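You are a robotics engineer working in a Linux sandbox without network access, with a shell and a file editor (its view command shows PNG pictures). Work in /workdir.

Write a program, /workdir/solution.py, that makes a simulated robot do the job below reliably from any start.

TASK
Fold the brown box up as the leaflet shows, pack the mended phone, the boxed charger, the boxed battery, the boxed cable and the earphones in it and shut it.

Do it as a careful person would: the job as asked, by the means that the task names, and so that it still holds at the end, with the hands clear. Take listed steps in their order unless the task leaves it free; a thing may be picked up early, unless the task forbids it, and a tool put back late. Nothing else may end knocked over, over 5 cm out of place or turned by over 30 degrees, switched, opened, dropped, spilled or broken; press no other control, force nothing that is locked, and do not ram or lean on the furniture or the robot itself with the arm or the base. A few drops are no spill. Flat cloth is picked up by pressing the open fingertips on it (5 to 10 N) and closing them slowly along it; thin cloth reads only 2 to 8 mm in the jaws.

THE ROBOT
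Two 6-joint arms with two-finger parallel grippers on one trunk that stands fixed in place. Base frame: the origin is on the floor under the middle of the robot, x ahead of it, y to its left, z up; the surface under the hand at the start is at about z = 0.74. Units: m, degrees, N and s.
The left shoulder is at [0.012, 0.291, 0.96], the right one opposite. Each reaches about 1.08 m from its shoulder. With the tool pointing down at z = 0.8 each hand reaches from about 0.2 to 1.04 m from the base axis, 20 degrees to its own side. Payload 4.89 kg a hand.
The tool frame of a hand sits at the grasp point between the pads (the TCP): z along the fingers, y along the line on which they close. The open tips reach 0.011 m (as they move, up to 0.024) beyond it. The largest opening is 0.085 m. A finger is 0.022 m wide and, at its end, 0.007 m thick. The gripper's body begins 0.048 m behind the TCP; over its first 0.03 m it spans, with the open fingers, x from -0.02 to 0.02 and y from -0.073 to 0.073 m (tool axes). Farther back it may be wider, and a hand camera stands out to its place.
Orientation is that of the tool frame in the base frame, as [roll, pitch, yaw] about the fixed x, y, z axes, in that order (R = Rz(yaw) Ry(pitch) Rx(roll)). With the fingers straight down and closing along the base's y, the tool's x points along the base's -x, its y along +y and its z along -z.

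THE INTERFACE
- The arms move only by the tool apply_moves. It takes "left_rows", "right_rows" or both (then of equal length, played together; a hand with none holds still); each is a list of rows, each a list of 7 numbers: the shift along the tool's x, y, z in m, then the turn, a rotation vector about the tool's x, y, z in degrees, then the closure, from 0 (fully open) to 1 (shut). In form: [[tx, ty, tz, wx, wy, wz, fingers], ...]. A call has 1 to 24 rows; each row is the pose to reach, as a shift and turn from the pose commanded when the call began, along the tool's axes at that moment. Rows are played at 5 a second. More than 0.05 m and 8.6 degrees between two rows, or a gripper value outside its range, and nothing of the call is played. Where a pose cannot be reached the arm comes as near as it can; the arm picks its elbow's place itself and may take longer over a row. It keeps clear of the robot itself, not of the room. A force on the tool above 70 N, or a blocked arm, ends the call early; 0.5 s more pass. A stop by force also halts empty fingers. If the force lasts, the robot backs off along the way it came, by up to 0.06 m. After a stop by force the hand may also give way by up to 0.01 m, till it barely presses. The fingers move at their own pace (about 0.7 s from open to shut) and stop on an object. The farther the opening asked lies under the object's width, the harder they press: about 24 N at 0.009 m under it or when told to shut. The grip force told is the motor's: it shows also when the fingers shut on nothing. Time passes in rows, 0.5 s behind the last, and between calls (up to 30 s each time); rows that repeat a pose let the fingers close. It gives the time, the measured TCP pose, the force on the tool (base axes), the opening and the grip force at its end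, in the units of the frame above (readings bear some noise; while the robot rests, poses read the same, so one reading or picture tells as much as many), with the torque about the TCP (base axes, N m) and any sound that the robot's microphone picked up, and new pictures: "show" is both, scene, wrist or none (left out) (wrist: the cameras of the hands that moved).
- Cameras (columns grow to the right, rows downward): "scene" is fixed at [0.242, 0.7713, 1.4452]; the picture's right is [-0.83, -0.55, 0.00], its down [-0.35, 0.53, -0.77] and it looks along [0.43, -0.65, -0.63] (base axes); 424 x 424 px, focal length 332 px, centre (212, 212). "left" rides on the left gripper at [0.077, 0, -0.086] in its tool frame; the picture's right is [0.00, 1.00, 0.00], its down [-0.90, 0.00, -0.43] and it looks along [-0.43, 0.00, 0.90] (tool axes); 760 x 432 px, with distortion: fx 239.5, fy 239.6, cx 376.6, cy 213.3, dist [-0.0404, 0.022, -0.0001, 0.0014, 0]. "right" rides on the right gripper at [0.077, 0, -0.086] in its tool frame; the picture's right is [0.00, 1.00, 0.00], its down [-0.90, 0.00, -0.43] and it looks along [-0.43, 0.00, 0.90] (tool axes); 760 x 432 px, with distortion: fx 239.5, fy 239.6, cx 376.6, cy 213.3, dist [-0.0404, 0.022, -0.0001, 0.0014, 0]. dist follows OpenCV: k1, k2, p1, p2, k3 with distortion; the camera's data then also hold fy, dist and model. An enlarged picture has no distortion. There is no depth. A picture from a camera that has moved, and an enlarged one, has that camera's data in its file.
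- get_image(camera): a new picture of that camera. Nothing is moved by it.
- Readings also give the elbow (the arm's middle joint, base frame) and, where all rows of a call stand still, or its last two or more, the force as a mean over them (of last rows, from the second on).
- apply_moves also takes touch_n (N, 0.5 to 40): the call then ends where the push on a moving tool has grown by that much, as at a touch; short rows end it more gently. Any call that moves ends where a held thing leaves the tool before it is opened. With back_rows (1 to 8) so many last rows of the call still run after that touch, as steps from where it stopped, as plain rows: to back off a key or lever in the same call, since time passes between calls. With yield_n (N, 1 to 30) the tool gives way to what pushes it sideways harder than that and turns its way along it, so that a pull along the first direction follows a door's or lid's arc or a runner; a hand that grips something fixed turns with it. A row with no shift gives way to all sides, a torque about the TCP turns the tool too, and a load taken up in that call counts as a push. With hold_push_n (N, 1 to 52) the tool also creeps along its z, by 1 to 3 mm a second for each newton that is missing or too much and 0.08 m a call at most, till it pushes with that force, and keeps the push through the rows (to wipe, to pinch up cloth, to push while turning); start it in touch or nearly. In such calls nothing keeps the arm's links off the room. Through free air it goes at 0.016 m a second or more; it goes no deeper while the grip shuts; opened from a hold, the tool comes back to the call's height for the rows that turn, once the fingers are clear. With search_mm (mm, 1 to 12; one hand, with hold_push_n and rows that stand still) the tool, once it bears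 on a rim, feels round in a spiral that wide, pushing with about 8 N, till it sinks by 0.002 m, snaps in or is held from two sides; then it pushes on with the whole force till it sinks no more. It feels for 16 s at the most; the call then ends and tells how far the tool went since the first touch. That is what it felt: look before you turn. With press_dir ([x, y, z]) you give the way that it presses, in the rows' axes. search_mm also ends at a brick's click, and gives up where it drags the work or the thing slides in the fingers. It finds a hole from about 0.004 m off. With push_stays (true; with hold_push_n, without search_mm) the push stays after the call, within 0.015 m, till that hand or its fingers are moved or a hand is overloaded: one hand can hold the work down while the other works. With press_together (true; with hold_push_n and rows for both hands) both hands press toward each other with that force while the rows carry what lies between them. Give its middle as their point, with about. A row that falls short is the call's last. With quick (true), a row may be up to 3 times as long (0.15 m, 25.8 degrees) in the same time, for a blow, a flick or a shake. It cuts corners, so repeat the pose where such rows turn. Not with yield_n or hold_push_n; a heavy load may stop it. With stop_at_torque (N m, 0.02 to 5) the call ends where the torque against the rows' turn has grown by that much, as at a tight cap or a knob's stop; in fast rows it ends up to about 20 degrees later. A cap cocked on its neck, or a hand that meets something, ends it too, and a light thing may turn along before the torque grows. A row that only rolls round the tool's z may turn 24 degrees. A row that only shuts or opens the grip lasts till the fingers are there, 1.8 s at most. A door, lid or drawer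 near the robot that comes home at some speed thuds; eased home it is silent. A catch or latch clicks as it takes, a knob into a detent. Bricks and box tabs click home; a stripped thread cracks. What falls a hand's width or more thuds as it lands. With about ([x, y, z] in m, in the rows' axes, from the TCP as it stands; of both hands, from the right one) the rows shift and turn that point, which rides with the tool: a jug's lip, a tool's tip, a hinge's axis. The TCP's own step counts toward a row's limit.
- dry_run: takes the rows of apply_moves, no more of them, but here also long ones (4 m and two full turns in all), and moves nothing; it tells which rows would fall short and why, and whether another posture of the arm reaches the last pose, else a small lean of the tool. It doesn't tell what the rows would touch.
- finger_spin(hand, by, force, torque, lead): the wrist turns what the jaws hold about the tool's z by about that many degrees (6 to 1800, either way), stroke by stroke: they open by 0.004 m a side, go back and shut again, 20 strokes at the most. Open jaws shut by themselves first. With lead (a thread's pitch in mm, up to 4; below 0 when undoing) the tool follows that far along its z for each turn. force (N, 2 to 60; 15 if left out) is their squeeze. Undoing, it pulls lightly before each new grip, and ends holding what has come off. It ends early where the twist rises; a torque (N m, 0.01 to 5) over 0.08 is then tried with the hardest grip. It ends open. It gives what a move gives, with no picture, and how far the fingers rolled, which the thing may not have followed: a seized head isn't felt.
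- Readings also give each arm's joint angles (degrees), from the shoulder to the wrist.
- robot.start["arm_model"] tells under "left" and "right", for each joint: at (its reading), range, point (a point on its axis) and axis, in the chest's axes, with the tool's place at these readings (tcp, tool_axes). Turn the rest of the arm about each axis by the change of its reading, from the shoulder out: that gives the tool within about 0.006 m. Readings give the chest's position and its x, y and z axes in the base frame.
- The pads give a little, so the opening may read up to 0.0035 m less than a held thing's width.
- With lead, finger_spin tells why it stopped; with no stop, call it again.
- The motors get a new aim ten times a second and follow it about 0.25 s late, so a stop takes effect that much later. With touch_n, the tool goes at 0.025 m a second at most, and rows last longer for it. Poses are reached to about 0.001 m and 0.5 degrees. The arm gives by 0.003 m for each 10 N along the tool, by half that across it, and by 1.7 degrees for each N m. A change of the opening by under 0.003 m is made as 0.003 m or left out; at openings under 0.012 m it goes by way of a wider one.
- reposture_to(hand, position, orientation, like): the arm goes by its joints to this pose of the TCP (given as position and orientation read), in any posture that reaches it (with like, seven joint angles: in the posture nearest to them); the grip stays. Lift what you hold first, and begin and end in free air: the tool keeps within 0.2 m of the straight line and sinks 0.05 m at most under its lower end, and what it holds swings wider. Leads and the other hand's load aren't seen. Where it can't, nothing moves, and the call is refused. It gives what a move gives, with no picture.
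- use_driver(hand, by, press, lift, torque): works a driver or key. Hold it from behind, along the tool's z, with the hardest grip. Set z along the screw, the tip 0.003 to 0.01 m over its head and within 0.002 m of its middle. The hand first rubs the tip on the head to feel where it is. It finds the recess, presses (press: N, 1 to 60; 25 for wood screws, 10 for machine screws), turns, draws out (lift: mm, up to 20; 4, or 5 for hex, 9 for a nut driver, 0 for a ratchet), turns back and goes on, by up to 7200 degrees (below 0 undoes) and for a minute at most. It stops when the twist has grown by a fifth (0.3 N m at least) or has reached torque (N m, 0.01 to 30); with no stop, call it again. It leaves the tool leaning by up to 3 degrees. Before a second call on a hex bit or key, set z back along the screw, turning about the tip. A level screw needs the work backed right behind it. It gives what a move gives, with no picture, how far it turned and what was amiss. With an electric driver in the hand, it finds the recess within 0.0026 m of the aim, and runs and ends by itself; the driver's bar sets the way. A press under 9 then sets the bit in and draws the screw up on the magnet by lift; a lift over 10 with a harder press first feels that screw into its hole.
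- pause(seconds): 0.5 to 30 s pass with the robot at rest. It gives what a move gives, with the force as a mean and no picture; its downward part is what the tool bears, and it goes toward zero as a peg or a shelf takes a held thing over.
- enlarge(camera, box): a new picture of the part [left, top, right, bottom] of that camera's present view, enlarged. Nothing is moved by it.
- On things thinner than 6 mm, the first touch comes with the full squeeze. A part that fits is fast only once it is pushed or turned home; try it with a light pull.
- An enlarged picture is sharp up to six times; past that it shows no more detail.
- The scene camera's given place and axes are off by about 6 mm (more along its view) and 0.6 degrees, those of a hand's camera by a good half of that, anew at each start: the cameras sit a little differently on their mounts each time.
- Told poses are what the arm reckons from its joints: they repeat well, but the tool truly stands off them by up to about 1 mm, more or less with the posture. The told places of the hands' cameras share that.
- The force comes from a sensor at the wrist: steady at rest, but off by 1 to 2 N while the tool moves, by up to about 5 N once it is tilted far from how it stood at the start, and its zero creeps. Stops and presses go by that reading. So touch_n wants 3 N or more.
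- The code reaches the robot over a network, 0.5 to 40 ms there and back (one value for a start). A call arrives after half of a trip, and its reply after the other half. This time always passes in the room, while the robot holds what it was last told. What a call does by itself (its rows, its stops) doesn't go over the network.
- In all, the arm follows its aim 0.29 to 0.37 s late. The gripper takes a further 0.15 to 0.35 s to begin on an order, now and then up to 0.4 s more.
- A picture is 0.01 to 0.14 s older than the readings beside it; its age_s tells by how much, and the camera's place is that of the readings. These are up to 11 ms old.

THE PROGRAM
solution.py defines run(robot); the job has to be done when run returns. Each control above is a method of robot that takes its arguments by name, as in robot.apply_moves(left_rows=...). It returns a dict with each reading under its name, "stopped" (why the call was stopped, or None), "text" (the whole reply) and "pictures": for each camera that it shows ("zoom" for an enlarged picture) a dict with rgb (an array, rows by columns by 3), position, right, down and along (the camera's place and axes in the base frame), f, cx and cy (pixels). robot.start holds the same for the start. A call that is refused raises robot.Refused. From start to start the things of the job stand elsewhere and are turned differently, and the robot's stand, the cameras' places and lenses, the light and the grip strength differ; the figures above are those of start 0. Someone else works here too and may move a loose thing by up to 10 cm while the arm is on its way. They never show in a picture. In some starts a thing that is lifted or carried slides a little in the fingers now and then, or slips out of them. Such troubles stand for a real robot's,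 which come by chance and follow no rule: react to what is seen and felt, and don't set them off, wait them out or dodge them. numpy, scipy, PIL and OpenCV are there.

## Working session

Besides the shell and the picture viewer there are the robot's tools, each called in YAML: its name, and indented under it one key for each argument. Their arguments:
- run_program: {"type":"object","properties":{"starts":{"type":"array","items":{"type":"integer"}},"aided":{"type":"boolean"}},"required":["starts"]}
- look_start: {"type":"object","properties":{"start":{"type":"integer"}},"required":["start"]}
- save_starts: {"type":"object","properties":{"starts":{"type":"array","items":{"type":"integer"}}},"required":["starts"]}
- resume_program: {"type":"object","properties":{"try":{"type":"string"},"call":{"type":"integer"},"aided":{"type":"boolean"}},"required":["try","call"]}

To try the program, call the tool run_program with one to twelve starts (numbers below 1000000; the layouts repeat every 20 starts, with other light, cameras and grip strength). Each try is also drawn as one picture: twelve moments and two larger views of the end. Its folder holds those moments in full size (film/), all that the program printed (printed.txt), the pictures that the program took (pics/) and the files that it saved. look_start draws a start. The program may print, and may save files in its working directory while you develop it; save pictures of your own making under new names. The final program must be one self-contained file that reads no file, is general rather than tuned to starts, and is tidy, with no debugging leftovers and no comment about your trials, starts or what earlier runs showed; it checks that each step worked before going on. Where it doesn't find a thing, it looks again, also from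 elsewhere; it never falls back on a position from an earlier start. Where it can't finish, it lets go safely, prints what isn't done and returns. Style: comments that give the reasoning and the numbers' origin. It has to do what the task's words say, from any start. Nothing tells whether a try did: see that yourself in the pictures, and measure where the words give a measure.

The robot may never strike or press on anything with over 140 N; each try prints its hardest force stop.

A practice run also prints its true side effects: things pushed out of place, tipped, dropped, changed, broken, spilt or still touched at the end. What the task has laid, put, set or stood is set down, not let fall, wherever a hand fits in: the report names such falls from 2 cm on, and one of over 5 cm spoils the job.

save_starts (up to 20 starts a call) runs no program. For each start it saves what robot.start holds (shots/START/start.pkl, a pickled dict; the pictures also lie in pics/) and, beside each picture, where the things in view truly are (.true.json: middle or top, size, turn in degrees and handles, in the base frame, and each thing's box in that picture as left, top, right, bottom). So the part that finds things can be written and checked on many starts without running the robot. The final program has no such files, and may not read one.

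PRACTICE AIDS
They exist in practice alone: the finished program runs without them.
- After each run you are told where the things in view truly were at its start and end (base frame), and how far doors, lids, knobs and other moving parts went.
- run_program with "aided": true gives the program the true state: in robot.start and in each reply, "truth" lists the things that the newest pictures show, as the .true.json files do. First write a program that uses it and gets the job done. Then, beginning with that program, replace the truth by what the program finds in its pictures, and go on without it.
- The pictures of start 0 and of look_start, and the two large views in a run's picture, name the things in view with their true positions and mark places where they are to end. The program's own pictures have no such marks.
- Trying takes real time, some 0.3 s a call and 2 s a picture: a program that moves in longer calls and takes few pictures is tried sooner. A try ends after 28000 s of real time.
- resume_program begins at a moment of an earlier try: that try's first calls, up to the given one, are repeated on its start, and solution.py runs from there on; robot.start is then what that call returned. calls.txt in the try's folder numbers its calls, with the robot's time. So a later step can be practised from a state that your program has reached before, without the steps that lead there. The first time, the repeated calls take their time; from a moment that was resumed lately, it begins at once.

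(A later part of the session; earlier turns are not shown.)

```bash
cd /workdir && cat src/k_job.py src/z_run.py
```

```text
# ---------------------------------------------------------------------------------------------- the job

class Job:
    """Looks, plans, acts and checks, step by step."""

    def __init__(self, robot):
        self.rig = Rig(robot)
        self.planner = Planner(self.rig.arms, Bench())
        self.box = Box.flat(0.6, 0, 0)   # only the middle of the first search
        self.pinned = None               # the hand that pins the box down, and how
        self.seen_by = None              # the hand whose camera has seen the box since it was pinned
        self.stages = leaflet()          # the steps that are still to be made
        self.failed = defaultdict(list)  # for each step the plans that came to nothing
        self.things = {}                 # where each thing was last seen

    # ---- getting about

    def way(self, hand, goal, load=None):
        return self.planner.route(hand, self.rig.at[hand], goal, self.rig.balls(OTHER[hand]), self.box, load)

    def travel(self, hand, goal, load=None):
        path = self.way(hand, goal, load)
        if path is None:
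            raise Failed(f'there is no free way for the {hand} hand')
        self.rig.move(hand, *path, rest=1)

    def park(self, hand):
        if self.pinned and self.pinned[0] == hand:
            self.rise(hand)
        rest = self.planner.rest(hand, self.box)
        if np.linalg.norm(rest.p - self.rig.at[hand].p) > 0.08:
            self.travel(hand, rest)

    def rise(self, hand):
        """Let go of whatever card the hand has and go straight up until the fingertips are over the walls."""
        rig = self.rig
        if self.pinned and self.pinned[0] == hand:
            self.pinned = None
        elif 0.5 < rig.width(hand) < 20 and rig.at[hand].w < rig.width(hand):
            rig.grip(hand, 32)
        low = TABLE + 0.105 - rig.at[hand].p[2]
        if low > 0:
            rig.play({hand: [raised(rig.at[hand], low)]}, 0.015, rest=1)

    def look(self, hand, eye, target, points, roll=None, views=()):
        """A picture of the points from near eye, but not from where the given views were taken."""
        rig = self.rig
        rolling = (rig.arms[hand].roll(*rig.at[hand][:2]), 1500) if roll is None else (roll, 150)
        for pose in self.planner.viewpoints(hand, rig.balls(OTHER[hand]), self.box, eye, target, points, *rolling,
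                                            [view.place[0] for view in views])[:12]:
            path = self.way(hand, pose)
            if path and not rig.play({hand: path}, rest=1):
                return rig.view(hand)
        raise Failed(f'the {hand} hand finds no place to look from')

    # ---- the first look round

    def find_blank(self):
        """Search the start pictures for the blank, then new ones from wherever the hands can look."""
        rig = self.rig
        views = [rig.view(camera, picture) for camera, picture in rig.robot.start['pictures'].items()]
        for hand, way in ((None, 0), ('left', 30), ('right', -30), ('left', -10), ('right', 10)):
            if hand:
                target = rig.arms[hand].base * [1, 1, 0] + 0.6 * heading(way) + Z * TABLE
                views += [self.look(hand, target - 0.25 * heading(way) + 0.4 * Z, target, target[None])]
                self.park(hand)
                views += [rig.view('scene')]
            guesses = search_box(views, self.box, 0.6, range(0, 360, 5))
            box, _ = max((fit_box(views, guess) for guess in guesses), key=lambda fit: fit[1])
            box, share = fit_box(views, box, calibrate=True)
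            if share > 0.6:
                self.box = box
                return views
        raise Failed('the flat box was not found')

    def locate(self, views, box, creases=()):
        """The box fitted to the views; if it is not where it was, it is searched for in a hand's breadth round it."""
        fits = [fit_box(views, box, creases)]
        if fits[0][1] < 0.7:
            fits += [fit_box(views, guess, creases)
                     for guess in search_box(views, box, 0.16, box['yaw'] + np.arange(-45, 46, 5))]
        return max(fits, key=lambda fit: fit[1])

    def box_has_moved(self, views):
        """Take the box's new place if these views show it more than their own error of 1 cm from the old."""
        box, share = self.locate(views, self.box)
        if share < 0.6 or moved(box, self.box) < 0.01:
            return False
        self.things.update({name: thing._replace(foot=box.world(self.box.local(thing.foot)),
                                                 yaw=thing.yaw + box['yaw'] - self.box['yaw'])
                            for name, thing in self.things.items() if thing.packed(self.box)})
        self.box = box
        return True

    def calibrate(self, hand):
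        """Find the error of a hand camera's mount: turned about, it shifts the blank the other way."""
        for _ in range(3):
            middle, rim = self.box.world([50, 0, 0]), self.box.rim()
            home = unit((self.rig.arms[hand].base - middle) * [1, 1, 0])
            views = [self.look(hand, middle + back * home + height * Z, middle, rim, roll)
                     for back, height, roll in ((0.16, 0.33, 0), (0.03, 0.29, 110), (0.03, 0.29, -110))]
            self.box = self.locate(views[-1:], self.box)[0]
            for _ in range(2):
                self.box = fit_box(views, self.box, calibrate=True)[0]
            # Had the blank been moved between the pictures, each would put it somewhere else.
            singles = [fit_box([view], self.box) for view in views]
            if all(share > 0.6 and moved(box, self.box) < 0.002 for box, share in singles):
                return views
            self.rig.mounts[hand] = np.zeros(6)
        raise Failed(f'the pictures of the {hand} camera do not agree')

    def look_beyond(self, hand, bearing):
        """Two pictures 4 cm apart of what stands behind or beside the blank; shut fingers hide less of it."""
        middle = self.box.world([50, 0, 0])
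        home = unit((self.rig.arms[hand].base - middle) * [1, 1, 0])
        eye, back = middle + 0.18 * home + 0.33 * Z, turn(Z, bearing) @ home
        pair = []
        for shift in np.outer((-0.02, 0.02), np.cross(Z, back)):
            self.travel(hand, aimed(eye + shift, eye + shift - 0.38 * back - 0.33 * Z, back)._replace(w=0.0))
            self.rig.wait(1)
            pair.append(self.rig.view(hand))
        return pair

    def survey(self):
        """Find the blank, set the hand cameras right on it, and map what the arms have to keep clear of."""
        views = self.find_blank()
        pairs = [self.look_beyond('left', bearing) for bearing in (0, 45)]
        views += [pair[0] for pair in pairs] + self.calibrate('left')
        self.park('left')
        self.planner.room = Room(views, pairs, self.box)
        anchors = self.calibrate('right')
        mat = self.planner.room.mat
        views += anchors
        views += [self.look('right', (mat.mean(0) + self.box.world([0, 0, 0])) / 2 + 0.36 * Z, mat.mean(0), mat)]
        self.park('right')
        views.append(self.rig.view('scene'))
        fit_box(anchors + views[-1:], self.box, calibrate=True)
        self.planner.room = Room(views, pairs, self.box)

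    # ---- folding

    def inspect(self, hand, step, before=None):
        """Look where the box lies. After a try at the step, with the box as it was before, read its creases too.

        One silhouette fits a panel at more than one angle, so the creases take two viewpoints.
        """
        creases = step.creases if before else []
        wanted = np.isin(RIM_PANEL, [list(PANELS).index(name) for name in step.creases])
        points = np.vstack([self.box.rim()[::4], self.box.rim()[wanted], self.box.but(step.result).rim()[wanted]])
        for up in (0, 70, 150):
            views, box = [], self.box
            for aside in ([-60, -40], [60, 40]) if before else ([-up, 0],):
                views.append(self.look(hand, box.world(np.add(step.eye, [*aside, up])), box.world(step.focus),
                                       points, views=views))
            box, share = self.locate(views, box, creases)
            if before:
                starts = [{name: state[name] for name in creases}
                          for state in (self.box, before, step.result, *step.mishaps)]
                box, share = self.locate(views, read_creases(views, box.but(starts[0]), creases, starts), creases)
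            if share > 0.6:
                self.box = box
                return
        raise Failed('the box is not to be seen')

    def pin(self, hand, pin):
        """Press a fingertip on the box. 30 N holds it against the edge preloads, which are up to 16 N."""
        rig = self.rig
        self.travel(hand, pinning(self.box, pin, 75))
        rig.touch(hand, pinning(self.box, pin, 14), 5, 0.005) or rig.touch(hand, pinning(self.box, pin, -3))
        if rig.measured(hand).p[2] > pinning(self.box, pin, 14).p[2]:
            raise Failed('the finger that was to hold the box came down on something else')
        rig.push(hand, -Z, 30, 12)
        self.pinned = hand, pin

    def attempt(self, step, plan):
        """One try at a step: pin the box, have the working hand look for itself, and go."""
        hand, other = plan.hand, OTHER[plan.hand]
        if not (self.pinned and self.pinned[0] == other and self.pinned[1] is plan.pin):
            self.park(hand)
            if self.pinned:
                self.rise(other)
            self.pin(other, plan.pin)
            self.seen_by = None
        if self.seen_by != hand:
            before = self.box
            self.inspect(hand, step)
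            if moved(before, self.box) > 0.008:
                raise Failed('the box has been moved')
        self.travel(hand, step.keys(self.box, plan.variant)[0])
        step.do(self, hand, plan.variant)

    def make(self, todo, later):
        """Make the steps of a stage, the one with most room first, each until a picture shows it done."""
        tries = 0
        while todo:
            plans = [(self.planner.plan(step, self.box, self.pinned, self.failed[step.name]), step) for step in todo]
            plan, step = max(plans, key=lambda entry: entry[0].score if entry[0] else -1)
            tries += 1
            if tries > 5:
                raise Failed(f'the {step.name} would not fold')
            if plan is None or (plan.score < 0.004 and tries == 1):
                self.relocate(todo, later)
                continue
            before = self.box
            try:
                self.attempt(step, plan)
            except Failed as trouble:
                print(f'{step.name}: {trouble}')
                for hand in HANDS:
                    self.rise(hand)
                self.park(OTHER[plan.hand])
            self.inspect(plan.hand, step, before)
            self.seen_by = plan.hand
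            if step.done(self.box):
                # Edges that lie on card are read less well than the step sets them.
                self.box = self.box.but({name: np.clip(self.box[name], angle - 8, angle + 8)
                                         for name, angle in step.result.items()})
                todo.remove(step)
                tries = 0
            else:
                self.failed[step.name].append(plan)

    def relocate(self, steps, later):
        """Slide the box to where there is room for these steps, and if possible for the later ones too."""
        rig = self.rig
        for hand in HANDS:
            self.park(hand)
        found = self.planner.relocation(self.box, steps + later, 0.12) or self.planner.relocation(self.box, steps, 0.5)
        if found is None:
            return
        hand, poses, by_side = found[1:]
        self.travel(hand, raised(poses[0], 0.06)._replace(w=40.0 if by_side else OPEN))
        if by_side:
            if rig.touch(hand, poses[0]._replace(w=40.0), 5, 0.005):
                self.rise(hand)
            else:
                rig.grip(hand, 0)
                rig.play({hand: poses[1:]}, 0.008, rest=2)
                self.box = found[0]
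                rig.grip(hand, 40)
        else:
            rig.touch(hand, raised(poses[0], -0.008), 4, 0.004)
            start = rig.at[hand]
            rig.play({hand: [start]}, rest=5, hold_push_n=12)
            start = rig.at[hand]
            rig.play({hand: [pose._replace(p=pose.p + Z * (start.p - pose.p)[2]) for pose in poses[1:]]},
                     0.005, rest=3, hold_push_n=12)
            self.box = found[0]
        self.rise(hand)
        self.inspect(hand, steps[0])
        self.seen_by = hand

    def fold(self):
        while self.stages:
            self.make(self.stages[0], [step for steps in self.stages[1:] for step in steps] + [Shut()])
            del self.stages[0]
        # Where both hands can shut the box, either can also pack it; and it is best moved while it is empty.
        if not self.planner.workable(Shut(), self.box):
            self.relocate([Shut()], [])

    # ---- packing

    def spot(self, view, near, reach, names, least=CLEARLY):
        """Note where these things lie if the view shows them near a point; returns the names of those that it does."""
        finder = Finder(view, self.box, self.planner.room)
        found = [finder.find(name, near, reach) for name in names]
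        found = {thing.name: thing for thing, gain in found if gain > least}
        self.things.update(found)
        return list(found)

    def overlook(self, target, reach, height):
        """A picture of the bench round a point, by the hand that is nearer or else by the other."""
        ring = np.array([target + reach * heading(way) for way in range(0, 360, 30)] + [target])
        for hand in sorted(HANDS, key=lambda hand: np.linalg.norm(self.rig.arms[hand].base - target)):
            try:
                self.park(OTHER[hand])
                return self.look(hand, target + Z * height, target, ring)
            except Failed as trouble:
                print(trouble)
        return self.rig.view('scene')

    def search(self, name):
        """Look for a thing, and note the others on the way: where it was, on the mat, in the tray, and all round."""
        mat, tray = self.planner.room.mat.mean(0), self.box.world([0, 0, 0])
        places = [self.things[name].foot] if name in self.things else []
        places += [mat, tray, (mat + tray) / 2] + [mat + 0.16 * heading(way) for way in (45, 225, 135, 315)]
        faint = []
        for place, height in zip(places, itertools.cycle((0.27, 0.32))):
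            view = self.overlook(place, 0.13, height)
            if np.linalg.norm(place - tray) < 0.1:
                self.box_has_moved([view])
            if name in self.spot(view, place, 0.24, KINDS):
                return
            faint.append(Finder(view, self.box, self.planner.room).find(name, place, 0.24))
        # Chance patterns differ from view to view, so the faint finding that most views agree on is taken.
        faint = [(thing, gain) for thing, gain in faint if gain > FAINTLY]
        support = [sum(gain for other, gain in faint if np.linalg.norm(other.foot - thing.foot) < 0.01) for thing, _ in faint]
        if not faint or max(support) < 2 * FAINTLY:
            raise Failed(f'the {name} was not found')
        self.things[name] = faint[np.argmax(support)][0]

    def plan_transfer(self, name, held=None):
        waiting = {hand: self.rig.arms[hand].hull([self.planner.rest(hand, self.box)])[0][0] for hand in HANDS}
        others = [thing for thing in self.things.values() if thing.name != name]
        plan = self.planner.transfer(self.things[name], others, self.box, waiting, held)
        if plan is None:
            raise Failed('no hand has room for it')
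        return plan

    def make_room(self, name):
        """If a thing has come to lie close beside the box or under its lid, slide the box away from it."""
        thing = self.things[name]
        if thing.foot[2] != TABLE + CARD / 1000 and np.linalg.norm((self.box.rim() - thing.foot)[:, :2], axis=1).min() < 0.09:
            self.planner.room.keep_clear(thing.foot, 0.09)
            self.relocate([Shut()], [])

    def holds(self, name, plan):
        """The pads give, so a held thing reads up to 3.5 mm narrow; a carton gives a little more."""
        return -7 < self.rig.width(plan.hand) - self.things[name].size[plan.hold[0]] < 3

    def pick(self, name, plan):
        """Take a last look from just over the thing, since it may have been moved, then grip it and lift it."""
        rig, hand, seen = self.rig, plan.hand, self.things[name]
        self.park(OTHER[hand])
        self.travel(hand, raised(seen.gripped(plan.hold, plan.spare, plan.tilt), CARRY))
        if not self.spot(rig.view(hand), seen.foot, 0.04, [name], FAINTLY if seen.foot[2] == TABLE else CLEARLY):
            raise Failed('it is no longer where it was')
        thing = self.things[name]
        if np.linalg.norm(thing.corners() - seen.corners(), axis=1).max() > 0.015:
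            raise Failed('it lies differently from how it was seen')
        pose = thing.gripped(plan.hold, plan.spare, plan.tilt)
        rig.move(hand, raised(pose, 0.045), step=0.015)
        if rig.touch(hand, raised(pose, 0.006), 4, 0.004) or rig.touch(hand, pose, 4) and rig.measured(hand).p[2] > pose.p[2] + 0.005:
            raise Failed('the fingers came down on something')
        # Cartons get the least squeeze that the jaws have; the phone is heavier and can take more.
        rig.grip(hand, thing.size[plan.hold[0]] - (9 if thing.size[0] > 100 else 5))
        if not self.holds(name, plan):
            raise Failed('the fingers did not close on it as they should')
        rig.move(hand, raised(rig.at[hand], 0.015), step=0.004, rest=2)
        rig.move(hand, raised(pose, CARRY)._replace(w=rig.at[hand].w), step=0.012)
        if not self.holds(name, plan):
            raise Failed('it slipped out')

    def set_down(self, hand, pose, allowed):
        """Lower the held thing until it touches, and let go if that is within allowed (m) over the pose."""
        rig = self.rig
        closed = pose._replace(w=rig.at[hand].w)
        touched = rig.touch(hand, raised(closed, 0.009), 3, 0.004) or rig.touch(hand, raised(closed, -0.009), 3)
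        high = rig.measured(hand).p[2] - pose.p[2]
        if touched and high < allowed:
            rig.grip(hand, pose.w)
        rig.move(hand, raised(rig.at[hand], CARRY - high), step=0.012, rest=1)
        return touched and high < allowed

    def place(self, name, plan):
        rig, hand, thing = self.rig, plan.hand, self.things[name]
        grip = thing.gripped(plan.hold, 0)
        load = (thing.sole() - grip.p) @ grip.R
        for allowed in (0.008, 0.008, 0.016, 0.016):
            self.travel(hand, raised(thing.put(self.box, plan.slot).gripped(plan.hold, 0), CARRY)._replace(w=rig.at[hand].w), load)
            if not self.holds(name, plan):
                raise Failed('it slipped out')
            # The box is loose as well, so the hand looks at it once more before it goes in.
            if self.box_has_moved([rig.view(hand), rig.view('scene')]):
                plan = self.plan_transfer(name, (hand, plan.hold))
                continue
            goal = thing.put(self.box, plan.slot)
            if self.set_down(hand, goal.gripped(plan.hold, 8), allowed):
                self.things[name] = goal
                return goal
        raise Failed('it would not go down into the tray')

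    def put_back(self, name, plan):
        """After a failure: set the thing down where it came from if it is still held, and open the hand."""
        rig, hand = self.rig, plan.hand
        home = self.things[name].gripped(plan.hold, plan.spare, plan.tilt)
        if self.holds(name, plan) and rig.at[hand].w < rig.width(hand):
            self.rise(hand)
            self.travel(hand, raised(home, CARRY)._replace(w=rig.at[hand].w))
            self.set_down(hand, home, CARRY)
        if rig.at[hand].p[2] < TABLE + 0.06:
            rig.grip(hand, min(max(rig.width(hand) + 8, rig.at[hand].w), OPEN))
        self.rise(hand)

    def bring(self, name):
        """Pack one thing. Whatever goes wrong, it is looked for again and taken from where it then lies."""
        for attempt in range(7):
            if attempt or name not in self.things:
                self.search(name)
            plan = None
            try:
                plan = self.plan_transfer(name)
                self.pick(name, plan)
                goal = self.place(name, plan)
                if self.spot(self.rig.view(plan.hand), goal.foot, 0.03, [name]) and self.things[name].packed(self.box):
                    return
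                self.search(name)
                if self.things[name].packed(self.box):
                    return
            except Failed as trouble:
                print(f'{name}: {trouble}')
                if plan:
                    self.put_back(name, plan)
                elif attempt:
                    self.make_room(name)
                    break
        raise Failed(f'the {name} could not be packed')

    def unpacked(self):
        """The things that two pictures of the tray do not show lying well inside it."""
        tray, names = self.box.world([0, 0, 0]), list(KINDS)
        for aside in ([-30, 0, 0], [-50, 50, 0]):
            view = self.overlook(self.box.world(aside), 0.13, 0.3)
            self.box_has_moved([view])
            seen = self.spot(view, tray, 0.14, names)
            names = [name for name in names if name not in seen or not self.things[name].packed(self.box)]
            if not names:
                break
        return names

    def pack(self):
        names = list(KINDS)
        for _ in range(3):
            for name in names:
                try:
                    self.bring(name)
                except Failed as trouble:
                    print(trouble)
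            names = self.unpacked()
            if not names:
                return
        raise Failed('not in the box: ' + ', '.join(names))

    # ---- shutting

    def shut(self):
        rig, step = self.rig, Shut()
        for tries in itertools.count():
            hand, R = self.planner.pressing(step, self.box)
            self.park(OTHER[hand])
            # Seen from low down on the near side, a lid that gapes by a few millimetres stands out against the bench.
            step.eye = (0, 240 * np.sign(self.box.local(rig.arms[hand].base)[1]), 200)
            self.inspect(hand, step, self.box)
            if step.done(self.box):
                return
            if tries == 6:
                raise Failed('the lid does not stay shut')
            try:
                if self.box['lid'] > 55:
                    first = self.box['lid'] - 14
                    self.travel(hand, step.press(self.box, R, first))
                    rig.play({hand: [step.press(self.box, R, lid) for lid in np.linspace(first, 91.5, 12)[1:]]},
                             rest=2, touch_n=15)
                    rig.wait(7)
                    self.rise(hand)
                    self.box = self.box.but(step.result)
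                    continue
                self.park(hand)
                plan = self.planner.plan(step, self.box, failed=self.failed[step.name])
                if plan is None:
                    self.relocate([step], [])
                    continue
                self.failed[step.name].append(plan)   # counts only if the lid is still open after this
                for hand, pose in step.keys(self.box, plan.variant)[0].items():
                    self.travel(hand, pose)
                step.carry(self, plan.variant)
            except Failed as trouble:
                print(f'lid: {trouble}')

    def withdraw(self):
        """Both hands let go of the card and go to their waiting places."""
        for action, hand in itertools.product((self.rise, self.park), HANDS):
            try:
                action(hand)
            except Failed as trouble:
                print(trouble)


def run(robot):
    job = Job(robot)
    todo = [('finding the box', job.survey), ('folding it', job.fold), ('packing it', job.pack), ('shutting it', job.shut)]
    setbacks = 0
    while todo and setbacks < 3:
        try:
            todo[0][1]()
            del todo[0]
        except Failed as trouble:
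            print(f'{todo[0][0]}: {trouble}')
            setbacks += 1
        job.withdraw()
    print('Not done: ' + ', '.join(name for name, _ in todo) if todo else 'The box is folded, packed and shut.')
```

```bash
cd /workdir && cat src/h_steps.py src/c_card.py
```

```text
# ---------------------------------------------------------------------------------------------- the leaflet's steps
#
# The creases spring back to about 0.6 of the angle that they were held at for some seconds, so every panel is
# bent well past its place. The blank weighs little and slides at a newton or two, so while one hand works, the
# other pins it to the bench with a fingertip.

IN_TRAY = [(u, v) for u in (-35, 0, 35, 58) for v in (-70, -40, 40, 70)]
ON_LID = [(u, v) for u in (160, 192, 212, 232) for v in (-70, -40, 40, 70)]


class Step:
    """One move of the leaflet, laid out in the box's frame so that either hand can make it."""
    spots = IN_TRAY        # where the other hand may pin the box
    eye, focus = (0, 0, 270), (0, 0, 0)   # from where and at which point the result is looked at
    variants = ()          # ways to hold the tool for it
    creases = ()           # the creases that it works on
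    result = {}            # the crease angles to expect afterwards
    passing = ()           # those on the way there
    mishaps = ()           # and those of a step left half done

    def keys(self, box, variant):
        """Poses that span the room that the working hand needs; the first is where it begins."""
        raise NotImplementedError

    def supported(self, box, room):
        return True

    def askew(self, variant, spot):
        """The slope by which the working hand's push misses a pin; the box turns about a pin that it misses."""
        return 0.0

    def do(self, job, hand, variant):
        raise NotImplementedError

    def done(self, box):
        raise NotImplementedError


class Fold(Step):
    """Raise a flat panel by its cut edge and bend it over.

    No finger gets under card that lies on the bench. The rubber pad of an open finger is pressed against the
    edge instead, and lifts it by friction. The crease keeps about 19 degrees of that, enough for the pad to come
    in again lower down and push the panel over from behind.
    """
    first_rest = 19.0

    def __init__(self, panel, length, places, preload, peak, seconds, rest, least, spots, also=()):
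        self.name, self.panel, self.length, self.lever = panel, panel, length, length
        self.preload, self.peak, self.seconds, self.least, self.spots = preload, peak, seconds, least, spots
        self.out = PANELS[panel].out
        self.variants = [(np.array([*place, 0.0]), lean(self.out, 3) @ upright(flip * self.out))
                         for place in places for flip in (1, -1)]
        if spots is ON_LID:
            self.eye, self.focus = (170, 0, 270), (200, 0, 0)
        self.creases, self.result = [panel, *also], {panel: rest, **dict(also)}
        self.passing = [{panel: angle} for angle in (90, (90 + peak) / 2, peak)]
        self.high = 0.62 * length   # the pad's tip stays this low, so that the panel's edge stays on the pad

    def pad(self, box, variant, d, z):
        """The outer finger's pad tip, d mm out from the crease and z mm over the bench."""
        crease, R = variant
        return box.pose(crease + self.out * d + Z * z, R, OPEN, pad=self.out)

    def finish(self):
        """Where the pad goes on from upright, and its way back, as (d, z)."""
        L = self.length
        if self.peak > 150:
            return [(-0.44 * L, self.high), (-0.73 * L, 0.86 * self.high), (-0.78 * L, 0.2 * L)], [
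                (-0.67 * L, 0.67 * L), (28, 0.7 * L), (28, 75)]
        a = np.radians(self.peak)
        return [((self.high - 1.5) / np.tan(a) + 1.5 / np.sin(a), self.high)], [(28, 0.7 * L), (28, 75)]

    def keys(self, box, variant):
        L, (over, back) = self.length, self.finish()
        return [self.pad(box, variant, d, z)
                for d, z in [(L + 9, 75), (L + 9, 1), (L / 3, self.high), *over[::-2][::-1], back[0]]]

    def supported(self, box, room):
        """The finger needs the bench under it where it comes down beside the edge."""
        return room.depth(box.world(self.variants[0][0] + self.out * (self.length + 10))) > 0.015

    def askew(self, variant, spot):
        way = variant[0] + self.out * self.length - [*spot, 0]
        return max(abs(np.cross(self.out, way)[2]) - 11, 0) / (way @ self.out)   # the pad is 22 mm wide

    def lift(self, job, hand, variant):
        rig, box, L = job.rig, job.box, self.length
        out = box.axes @ self.out
        rig.move(hand, self.pad(box, variant, L + 6, 12))
        if not rig.touch(hand, self.pad(box, variant, L + 6, -6)):
            raise Failed(f'found no bench beside the {self.panel}')
        free = rig.force(hand)
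        for rows in (11, 5, 5):
            rig.push(hand, -out, self.preload, rows)
            if (rig.force(hand) - free) @ out > 0.75 * self.preload:
                break
        if abs((rig.measured(hand).p - self.pad(box, variant, L - 3, 0).p) @ out) > 0.008:
            raise Failed(f'the edge of the {self.panel} was not where it was seen')
        # Hands and fingers give by 0.35 mm/N, so a circle that much inside the edge's own keeps the preload.
        start, radius = rig.at[hand], self.lever - 0.35 * self.preload
        arc = [start._replace(p=start.p + (Z * (radius * np.sin(a) + 1.5 * (1 - np.cos(a)))
                                           - out * (radius * (1 - np.cos(a)) + 1.5 * np.sin(a))) / 1000)
               for a in np.radians(np.linspace(0, 48, 21)[1:])]
        rig.move(hand, *arc, rest=2)
        held = np.linalg.norm(rig.force(hand) - free)
        print('   lifted', round(held, 1))
        rig.move(hand, self.pad(box, variant, L + 9, 0.7 * self.lever), step=0.008, rest=1)
        if held < 2:
            raise Failed(f'the edge of the {self.panel} slipped off the pad')

    def bend(self, job, hand, variant):
        rig, box, L = job.rig, job.box, self.length
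        angle, shift = box[self.panel], 0.0
        if angle < 9:
            self.lift(job, hand, variant)
            angle = self.first_rest
        low = max(3.5, min(L * np.sin(np.radians(angle)) - 14, self.high - 8))
        rig.move(hand, self.pad(box, variant, L + 9, low), rest=2)
        free = rig.force(hand)
        if angle < 25:
            # A panel this flat is stiff against a level push, so a touch tells just where its edge is.
            if not rig.touch(hand, self.pad(box, variant, L - 16, low)):
                job.box = box.but({self.panel: 0.0})
                raise Failed(f'the {self.panel} did not come up')
            edge = self.pad(box, variant, L * np.cos(np.radians(angle)) + 0.4, low)
            shift = np.clip(1000 * (rig.measured(hand).p - edge.p) @ box.axes @ self.out, -7, 2)
            print('   shift', round(1000 * (rig.measured(hand).p - edge.p) @ box.axes @ self.out, 1))
        way = []
        for a in np.radians(np.arange(min(angle, 80), 81, 6)):
            z = low + L * (np.sin(a) - np.sin(np.radians(angle))) - 3 * np.sin(a)
            way.append((L * np.cos(a) + 1.5 * np.sin(a) - 1.5, np.clip(z, low, self.high)))
        over, back = self.finish()
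        # A crease bent that far pushes back with 3 to 16 N.
        if rig.play({hand: [self.pad(box, variant, d + shift, z) for d, z in way + over]}, 0.008, 1, touch_n=24):
            raise Failed(f'the {self.panel} caught on something')
        rig.wait(self.seconds)
        held = np.linalg.norm(rig.force(hand) - free)
        print('   held', round(held, 1))
        rig.move(hand, *[self.pad(box, variant, d + shift, z) for d, z in back], step=0.012)
        if held < 2:
            raise Failed(f'the {self.panel} slipped off the finger')

    def do(self, job, hand, variant):
        self.bend(job, hand, variant)
        job.box = job.box.but(self.result)

    def done(self, box):
        return self.least <= box[self.panel] < self.result[self.panel] + 20


class Ears(Step):
    """Sweep a side's two ears in with a shut fingertip, then set the side upright again."""

    def __init__(self, side):
        self.name, self.side = named(side, 'ears'), side
        self.ears = {named(side, 'front ear'): -1, named(side, 'back ear'): 1}
        self.variants = [upright(jaws) for jaws in (X, -X, Y, -Y)]
        self.result = {named(side, 'side'): 89.0, **dict.fromkeys(self.ears, 86.0)}
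        self.creases = list(self.result)
        self.passing = [dict.fromkeys(self.ears, angle) for angle in (115, 148)]

    def behind(self, box, R, end, angle, z):
        """The fingertip (22 by 14 mm) against the back of an ear; near its crease at last, to fit in the corner."""
        a = np.radians(angle)
        along = np.array([end * np.cos(a), -self.side * np.sin(a), 0])
        back = np.array([end * np.sin(a), self.side * np.cos(a), 0])
        return box.pose([end * 78.2, self.side * 111.5, z] + along * np.interp(angle, [30, 110], [44, 28])
                        + back * (1.5 + 11 * abs(back @ R[:, 0]) + 7 * abs(back @ R[:, 1])), R)

    def keys(self, box, R):
        return [self.behind(box, R, end, angle, z) for end in (-1, 1)
                for angle, z in ((-60, 70), (-60, 8), (30, 8), (148, 8))]

    def do(self, job, hand, R):
        rig, box = job.rig, job.box
        for ear, end in self.ears.items():
            if box[ear] < 75:
                first = max(min(box[ear], 40) - 24, -70)
                rig.move(hand, self.behind(box, R, end, first, 70), self.behind(box, R, end, first, 52))
                if rig.touch(hand, self.behind(box, R, end, first, 8), 5, 0.005):
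                    raise Failed(f'the finger came down on the {ear}')
                # The finger climbs as it goes, which lifts the ear's corner over the crease and the slot.
                sweep = [self.behind(box, R, end, angle, np.interp(angle, [35, 110], [8, 14]))
                         for angle in np.linspace(first, 148, 17)[1:]]
                if rig.play({hand: sweep}, rest=2, touch_n=8):
                    raise Failed(f'the {ear} caught on something')
                rig.wait(6)
                rig.move(hand, *[self.behind(box, R, end, angle, 14) for angle in np.linspace(148, 60, 6)[1:]],
                         self.behind(box, R, end, 60, 70))
                job.box = job.box.but({ear: self.result[ear]})
        # The ears' lower edges stop the side on the base just past upright.
        thick = 11 * abs(R[1, 0]) + 7 * abs(R[1, 1])
        above, beside, against = (box.pose([0, self.side * (v + thick), z], R) for v, z in ((129, 70), (129, 25), (108, 25)))
        rig.move(hand, above, beside)
        rig.touch(hand, against)
        rig.move(hand, beside, above)

    def done(self, box):
        return all(box[ear] >= 75 for ear in self.ears)


class FrontWall(Fold):
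    """Raise the front wall against the ears. Let go, it leans out again with its upper part upright."""
    first_rest = 13.0

    def __init__(self):
        super().__init__('front wall', 96, [(-81.5, v) for v in (0, -20, 20)], 16, 170, 5, 52.0, 40, IN_TRAY,
                         also={'wall top': 41.0, 'inner wall': 2.0})
        # Under the preload it is the two creases of the wall top that give, so the edge is lifted about them.
        self.high, self.lever = 82, 50
        self.passing = [dict(zip(self.creases, (85, angle, 14))) for angle in (35, 55, 75, 95)]

    def finish(self):
        """The wall stops upright against the sides; going on over it creases the wall top."""
        return ([(-8, 85), (-16, 85), (-22, 82), (-28, 76), (-32, 68), (-36, 58), (-36, 48)],
                [(-30, 100), (70, 105)])


class Roll(Step):
    """Roll the wall top and the inner wall over the ears, and press the tabs into their slots.

    Rubber does not slide on card, so the inner fingertip stays on one spot of the inner wall and goes where the
    creases take that spot. The outer finger comes down outside the front wall and backs it.
    """
    name, focus = 'inner wall', (-50, 0, 20)
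    creases = ['front wall', 'wall top', 'inner wall']
    variants = [(v, upright(flip * X)) for v in (0, -20, 20) for flip in (1, -1)]
    result = {**dict.fromkeys(creases, 90.0), **{named(s, part): 90.0 for s in (1, -1) for part in ('side', 'front ear')}}
    passing = [{'front wall': 90, 'wall top': top, 'inner wall': inner}
               for top, inner in ((52, 5), (74, 10), (96, 15), (96, 50))]
    mishaps = [dict(zip(creases, (47.0, 55.0, 40.0)))]

    def finger(self, box, variant, angles, off=0):
        """The inner fingertip, which is 7 mm thick, off mm from a spot near the inner wall's edge."""
        v, R = variant
        bend, shift = box.but(dict(zip(self.creases, angles))).frames()['inner wall']
        down, slope = np.interp(sum(angles), [195, 240], [38, 41]), np.interp(sum(angles), [195, 240], [0, 12])
        spot = bend @ [-133.3 - down, v, -off] + shift - X * np.interp(bend[0, 2], [-0.15, 0.15], [0, 7])
        w = spot[0] + 83 + 35 * np.tan(np.radians(slope)) if sum(angles) > 200 and angles[0] > 85 else 50.0
        return box.pose(spot, lean(X, slope) @ R, w, pad=X)

    @staticmethod
    def astride(box, variant, w, slope):
        """The jaws, w mm apart, told to shut to the finished wall's 9 mm and bearing 3 mm on the inner wall."""
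        v, R = variant
        return box.pose([w - 86 - 35 * np.tan(np.radians(slope)), v, 8], lean(X, slope) @ R, w, pad=X)._replace(w=9.0)

    def keys(self, box, variant):
        first = self.finger(box, variant, [box[name] for name in self.creases], 16)
        return [raised(first, 0.03), first, self.astride(box, variant, 35, 12), self.astride(box, variant, 10, 0)]

    def tuck(self, rig, hand, box, variant):
        first = np.array([box[name] for name in self.creases])
        up = np.array([90, min(first[1] + 11, 96), first[2] + 2])
        level = np.array([90, 96, first[2] + 10])
        rig.move(hand, self.finger(box, variant, first, 16))
        rig.move(hand, *[self.finger(box, variant, angles) for angles in
                         [first, *np.linspace(first, up, 7)[1:], *np.linspace(up, level, 7)[1:]]], step=0.005, rest=1)
        for angle in (25, 42, 58):
            if angle > level[2] or angle == 58:
                rig.squeeze(hand, self.finger(box, variant, (90, 96, angle)), step=0.003, rest=2)
        # Here the tabs meet the base, and wedge unless the inner wall rises as they slide on to their slots.
        # With the hand leaning inward, the closing finger rises too and takes the wall along.
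        for slope in (12, 10, 8, 6, 4, 2, 1, 1):
            rig.squeeze(hand, self.astride(box, variant, rig.width(hand), np.clip(rig.width(hand) - 9, 1, slope)),
                        step=0.002, rest=3)
            if rig.width(hand) < 10.5:
                break
        w = rig.width(hand)
        rig.squeeze(hand, box.pose([-78, variant[0], 12], variant[1], max(30, w + 12)), rest=3)
        rig.move(hand, raised(rig.at[hand], 0.06))
        if w > 13:
            raise Failed('the tabs stuck short of their slots')

    def do(self, job, hand, variant):
        rig, box = job.rig, job.box
        rig.sounds = ''
        self.tuck(rig, hand, box, variant)
        job.box = box.but(self.result)
        for v, newtons in ((variant[0], 23), (30, 38), (-30, 38)):
            over = box.pose([-78, v, 62], variant[1])
            rig.squeeze(hand, over, rest=3)
            if not rig.touch(hand, raised(over, -0.02), 5, 0.003):
                raise Failed('the wall top was not under the finger')
            rig.push(hand, -Z, newtons, 9)
            rig.move(hand, raised(over, 0.02), rest=1)
            if rig.sounds.count('click') >= 2:
                break

    def done(self, box):
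        return box['front wall'] > 83 and box['wall top'] + box['inner wall'] > 160


def on_lid(back_wall, lid, along, inward):
    """A point `along` mm out from the lid's crease and `inward` mm off its middle plane, at these crease angles."""
    a = np.radians([back_wall, back_wall + lid, back_wall + lid + 90])
    return [81.5, 0, CARD / 2] + np.array([np.cos(a), 0 * a, np.sin(a)]) @ [45.3, along, inward]


class BackWall(Step):
    """Stand the back wall up, by a wing. It sinks back half way, which leaves the tray open for packing.

    The lid's crease is broken in with the same hold. While fresh it is so stiff that the box, which no hand is
    free to pin during the shutting, would slide away rather than let the lid bend.
    """
    name, eye, focus = 'back wall', (0, 0, 320), (60, 0, 30)
    variants = [(side, flip) for side in (-1, 1) for flip in (1, -1)]
    creases, result = ['back wall', 'lid'], {'back wall': 44.0, 'lid': 13.0}
    stood, creased, freed = (90, 3), (55, 38), (48, 16)   # the two creases' angles on the way
    passing = [{'back wall': wall, 'lid': lid} for wall, lid in (stood, creased)]

    def pinch(self, box, variant, angles, w=0, back=0):
        """The jaws on the wing; the tool pitches with the lid but lags it, to keep the hand high over the tray."""
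        side, flip = variant
        slope = np.clip(90 - box[named(side, 'wing')], -10, 28)
        R = turn(Y, -sum(angles)) @ lean(side * Y, slope) @ turn(Y, 5 + 20 * sum(angles) / 90) @ upright(flip * Y)
        a = np.radians(slope)
        point = on_lid(*angles, 70, 34 * np.cos(a)) + side * Y * (107 + 34 * np.sin(a)) - R[:, 2] * back
        return Pose(box.world(point), box.axes @ R, w)

    def keys(self, box, variant):
        first = box['back wall'], box['lid']
        return [self.pinch(box, variant, *key) for key in (
            (first, 32, 70), (first, 32), ((45, 3),), (self.stood,), (self.creased,), (self.freed, 32, 70))]

    def do(self, job, hand, variant):
        rig, box = job.rig, job.box
        first = box['back wall'], box['lid']
        rig.move(hand, self.pinch(box, variant, first, 32, 40))
        if rig.touch(hand, self.pinch(box, variant, first, 32), 5, 0.005):
            raise Failed('the fingers met the wing on their way round it')
        rig.grip(hand, 0)
        if rig.width(hand) < 0.8:
            raise Failed('the fingers missed the wing')
        # The lid leads by 3 degrees, so that at first it is the back wall's crease that gives and not the lid's.
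        for a, b, count, seconds in (((first[0], max(first[1], 3)), self.stood, 16, 12),
                                     (self.stood, self.creased, 10, 2), (self.creased, self.freed, 6, 0.5)):
            rig.move(hand, *[self.pinch(box, variant, angles) for angles in np.linspace(a, b, count)[1:]])
            rig.wait(seconds)
        rig.grip(hand, 32)
        rig.move(hand, self.pinch(box, variant, self.freed, 32, 70))
        job.box = box.but(self.result)

    def done(self, box):
        return box['back wall'] > 32 and box['lid'] > 5


class Shut(Step):
    """Both hands press the wings in and carry the lid over by them; then a fingertip presses it home.

    The box has no catch. The wings, which were bent only so far that they still spring outward, hold the lid
    down by rubbing on the sides; for that very reason both have to be held in until they are inside.
    """
    name, spots, focus = 'lid', None, (0, 0, 40)
    variants = [(side, one, two) for side in (1, -1) for one in (1, -1) for two in (1, -1)]
    creases = ['back wall', 'lid', 'left wing', 'right wing']
    result = {'back wall': 90.0, 'lid': 90.5, 'flap': 92.0,
              **{named(s, part): 90.0 for s in (1, -1) for part in ('wing', 'back ear')}}
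    mishaps = [{**result, 'lid': 64.0}]

    @staticmethod
    def both(box, variant, back_wall, lid, v, up=0):
        """The rear corner of each hand's outer pad on its wing, v mm from the box's middle, hands leaning out."""
        side, *flips = variant
        return {hand: box.pose(on_lid(back_wall, lid, 118, 14) + [-11, s * v, up],
                               lean(s * Y, 40) @ upright(flip * Y), OPEN, pad=s * Y)
                for hand, s, flip in zip(HANDS, (side, -side), flips)}

    def keys(self, box, variant):
        first = box['back wall'], box['lid']
        return [self.both(box, variant, *key) for key in (
            (*first, 145, 80), (*first, 145), (*first, 104), (90, 42, 104), (90, 72, 104), (90, 72, 150, 60))]

    def carry(self, job, variant):
        """Both creases bend at once. That way the hands' push goes down the back wall, and the box stays put."""
        rig, box = job.rig, job.box
        first, upright_wall = (box['back wall'], box['lid']), (90, max(42, box['lid']))
        way = [*np.linspace(first, upright_wall, 17), *np.linspace(upright_wall, (90, 72), 9)[1:]]

        def go(keys, step, **options):
            poses = [self.both(box, variant, *key) for key in keys]
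            stopped = rig.play({hand: [pair[hand] for pair in poses] for hand in HANDS}, step, **options)
            if stopped:
                raise Failed(f'the lid could not be carried over: {stopped}')

        go([(*first, 145, 30)], 0.04)
        go([(*first, 145)], 0.005, touch_n=5, rest=2)
        free = rig.force('left') - rig.force('right')
        go([(*first, 104)], 0.005, rest=2)
        here = first
        try:
            # Each wing pushes back with 5 N or more.
            if abs((rig.force('left') - rig.force('right') - free) @ box.axes @ Y) < 5:
                raise Failed('the pads missed the wings')
            for leg in (way[1:9], way[9:15]):
                go([(*angles, 104) for angles in leg], 0.01, rest=2)
                here = leg[-1]
                seen, share = job.locate([rig.view(camera) for camera in (*HANDS, 'scene')],
                                         box.but({**dict(zip(self.creases, (*here, 95, 95)))}))
                if share > 0.5 and moved(seen, box) > 0.025:
                    raise Failed('the box slides along with the hands')
            go([(*angles, 104) for angles in way[15:]], 0.01, rest=2)
            here = way[-1]
            job.box = box.but(self.mishaps[0])
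        finally:
            go([(*here, 125)], 0.005, rest=1)
            go([(*here, 150, 60)], 0.04)

    @staticmethod
    def press(box, R, lid):
        return box.pose(on_lid(90, lid, 125, -CARD / 2), R)

    def done(self, box):
        return box['lid'] > 87 and box['back wall'] > 85 and min(box['left wing'], box['right wing']) > 60


def leaflet():
    """The steps up to packing, stage by stage; within a stage the order is free.

    Edge preloads are about the least at which the pad does not slip: more for a shorter lever.
    """
    # The sides must rest a little short of upright, or their ears scrape over the base and catch in its slots.
    sides = [Fold(named(s, 'side'), 45, [(u, s * 111.5) for u in (0, -35, 35)], 13, 170, 2.3, 88.0, 80, IN_TRAY,
                  also={named(s, 'front ear'): -39.0, named(s, 'back ear'): -39.0}) for s in (-1, 1)]
    wings = [Fold(named(s, 'wing'), 35, [(u, s * 107) for u in (212, 192, 232)], 14, 112, 7, 58.0, 48, ON_LID)
             for s in (-1, 1)]
    # The flap must rest 7 degrees past square, or it lands on the front wall instead of passing inside it.
    flap = Fold('flap', 36.7, [(280.3, v) for v in (0, -25, 25, -55, 55)], 16, 170, 14, 101.0, 98.5, ON_LID)
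    return [sides, [Ears(1), Ears(-1)], [FrontWall()], [Roll()], wings + [flap], [BackWall()]]


# ---------------------------------------------------------------------------------------------- the box

CARD = 3.0      # thickness; the creases lie at half of it
Panel = namedtuple('Panel', 'parent hinge out outline')


def named(side, part):
    return ('left ' if side > 0 else 'right ') + part


def die_cut():
    """The flat blank, measured from overhead pictures: each panel's crease, way out and outline."""
    def across(*half):
        return list(half) + [(u, -v) for u, v in reversed(half)]

    panels = {
        'base': (None, (0, 0), X, across((-81.5, 111.5), (81.5, 111.5))),
        'front wall': ('base', (-81.5, 0), -X, across((-81.5, 112), (-126.5, 112))),
        'wall top': ('front wall', (-126.5, 0), -X, across((-126.5, 109), (-133.3, 109))),
        'inner wall': ('wall top', (-133.3, 0), -X, across(
            (-133.3, 108.5), (-177.5, 106), (-177.5, 78), (-180.5, 76), (-180.5, 48), (-177.5, 46))),
        'back wall': ('base', (81.5, 0), X, across((81.5, 111.5), (126.8, 111.5))),
        'lid': ('back wall', (126.8, 0), X, across((126.8, 107), (280.3, 107))),
        'flap': ('lid', (280.3, 0), X, across((280.3, 101), (317, 90))),
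    }
    for s in (1, -1):
        for part, parent, hinge, out, outline in (
                ('side', 'base', (0, 111.5), s * Y, [(-79.7, 111.5), (-79.7, 156.7), (79.7, 156.7), (79.7, 111.5)]),
                ('front ear', named(s, 'side'), (-78.2, 0), -X,
                 [(-78.2, 114), (-137.3, 114), (-137.3, 145), (-116, 155), (-78.2, 155)]),
                ('back ear', named(s, 'side'), (78.2, 0), X,
                 [(78.2, 114), (130.3, 114), (130.3, 145), (111, 155), (78.2, 155)]),
                ('wing', 'lid', (0, 107), s * Y,
                 [(131, 107), (134, 115), (141, 123), (156, 134), (173, 143), (259, 143), (273.5, 107)])):
            panels[named(s, part)] = (parent, (hinge[0], s * hinge[1]), out, [(u, s * v) for u, v in outline])
    return {name: Panel(parent, np.array([*hinge, CARD / 2]), out, np.array(outline, float))
            for name, (parent, hinge, out, outline) in panels.items()}


PANELS = die_cut()


def rim_samples():
    """Points every 6 mm round each panel: the panel's index, the point and the way along the rim."""
    rows = []
    for index, panel in enumerate(PANELS.values()):
        for a, b in zip(panel.outline, np.roll(panel.outline, -1, 0)):
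            count = int(np.linalg.norm(b - a) // 6)
            rows += [[index, *(a + (b - a) * (k + 0.5) / count), 0, *unit(b - a), 0] for k in range(count)]
    rows = np.array(rows)
    return rows[:, 0].astype(int), rows[:, 1:4], rows[:, 4:]


RIM_PANEL, RIM_POINT, RIM_WAY = rim_samples()
LID_POINTS = np.array([[u, v, CARD / 2] for u in range(140, 275, 16) for v in range(-96, 97, 16)])


class Box(dict):
    """Where the box is ('x', 'y', 'yaw') and how far each crease is folded (by the panel's name)."""

    @classmethod
    def flat(cls, x, y, yaw):
        return cls({'x': x, 'y': y, 'yaw': yaw, **dict.fromkeys(PANELS, 0.0)})

    def but(self, changes):
        return Box({**self, **changes})

    @property
    def axes(self):
        return turn(Z, self['yaw'])

    def world(self, points):
        return np.array([self['x'], self['y'], TABLE]) + np.asarray(points) @ self.axes.T / 1000

    def local(self, points):
        return (points - self.world([0, 0, 0])) @ self.axes * 1000

    def frames(self):
        """For each panel the rotation and shift that take it from the flat blank into the box's frame."""
        frames = {None: (np.eye(3), np.zeros(3))}
        for name, panel in PANELS.items():
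            R, t = frames[panel.parent]
            bend = turn([panel.out[1], -panel.out[0], 0], self[name])
            frames[name] = (R @ bend, t + R @ (panel.hinge - bend @ panel.hinge))
        del frames[None]
        return frames

    def place(self, panels, points):
        """Points of the flat blank, each on the panel of that index, in the base frame."""
        R, t = (np.array(part)[panels] for part in zip(*self.frames().values()))
        return self.world(np.einsum('nij,nj->ni', R, points) + t)

    def rim(self):
        return self.place(RIM_PANEL, RIM_POINT + Z * CARD / 2)

    def skin(self):
        """Points of the card that stands up: the rims, and the lid, which is wider than a hand."""
        points = np.vstack([self.rim(), self.place(np.full(len(LID_POINTS), list(PANELS).index('lid')), LID_POINTS)])
        return points[points[:, 2] > TABLE + 0.012]

    def slabs(self):
        """Each panel's outline on its outer face, its middle plane and its inner face, in the base frame."""
        origin, axes = self.world([0, 0, 0]), self.axes / 1000
        return [origin + (panel.outline @ R[:, :2].T + t + np.outer([0, CARD / 2, CARD], R[:, 2])[:, None]) @ axes.T
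                for panel, (R, t) in zip(PANELS.values(), self.frames().values())]

    def pose(self, point, R, w=0.0, pad=None):
        """The pose that puts the fingertips at a point of the box's frame, with the tool's axes R in it.

        With pad, a direction, it is the tip of the pad of the finger on that side that goes there.
        """
        side = 0 if pad is None else np.sign(R[:, 1] @ pad)
        return Pose(self.world(point - R @ [0, side * w / 2, tip_length(w)]), self.axes @ R, w)


def moved(a, b):
    """How far the corners of the base lie apart in two findings of the box."""
    corners = [[u, v, 0] for u in (-82, 82) for v in (-112, 112)]
    return np.linalg.norm(a.world(corners) - b.world(corners), axis=1).max()
```

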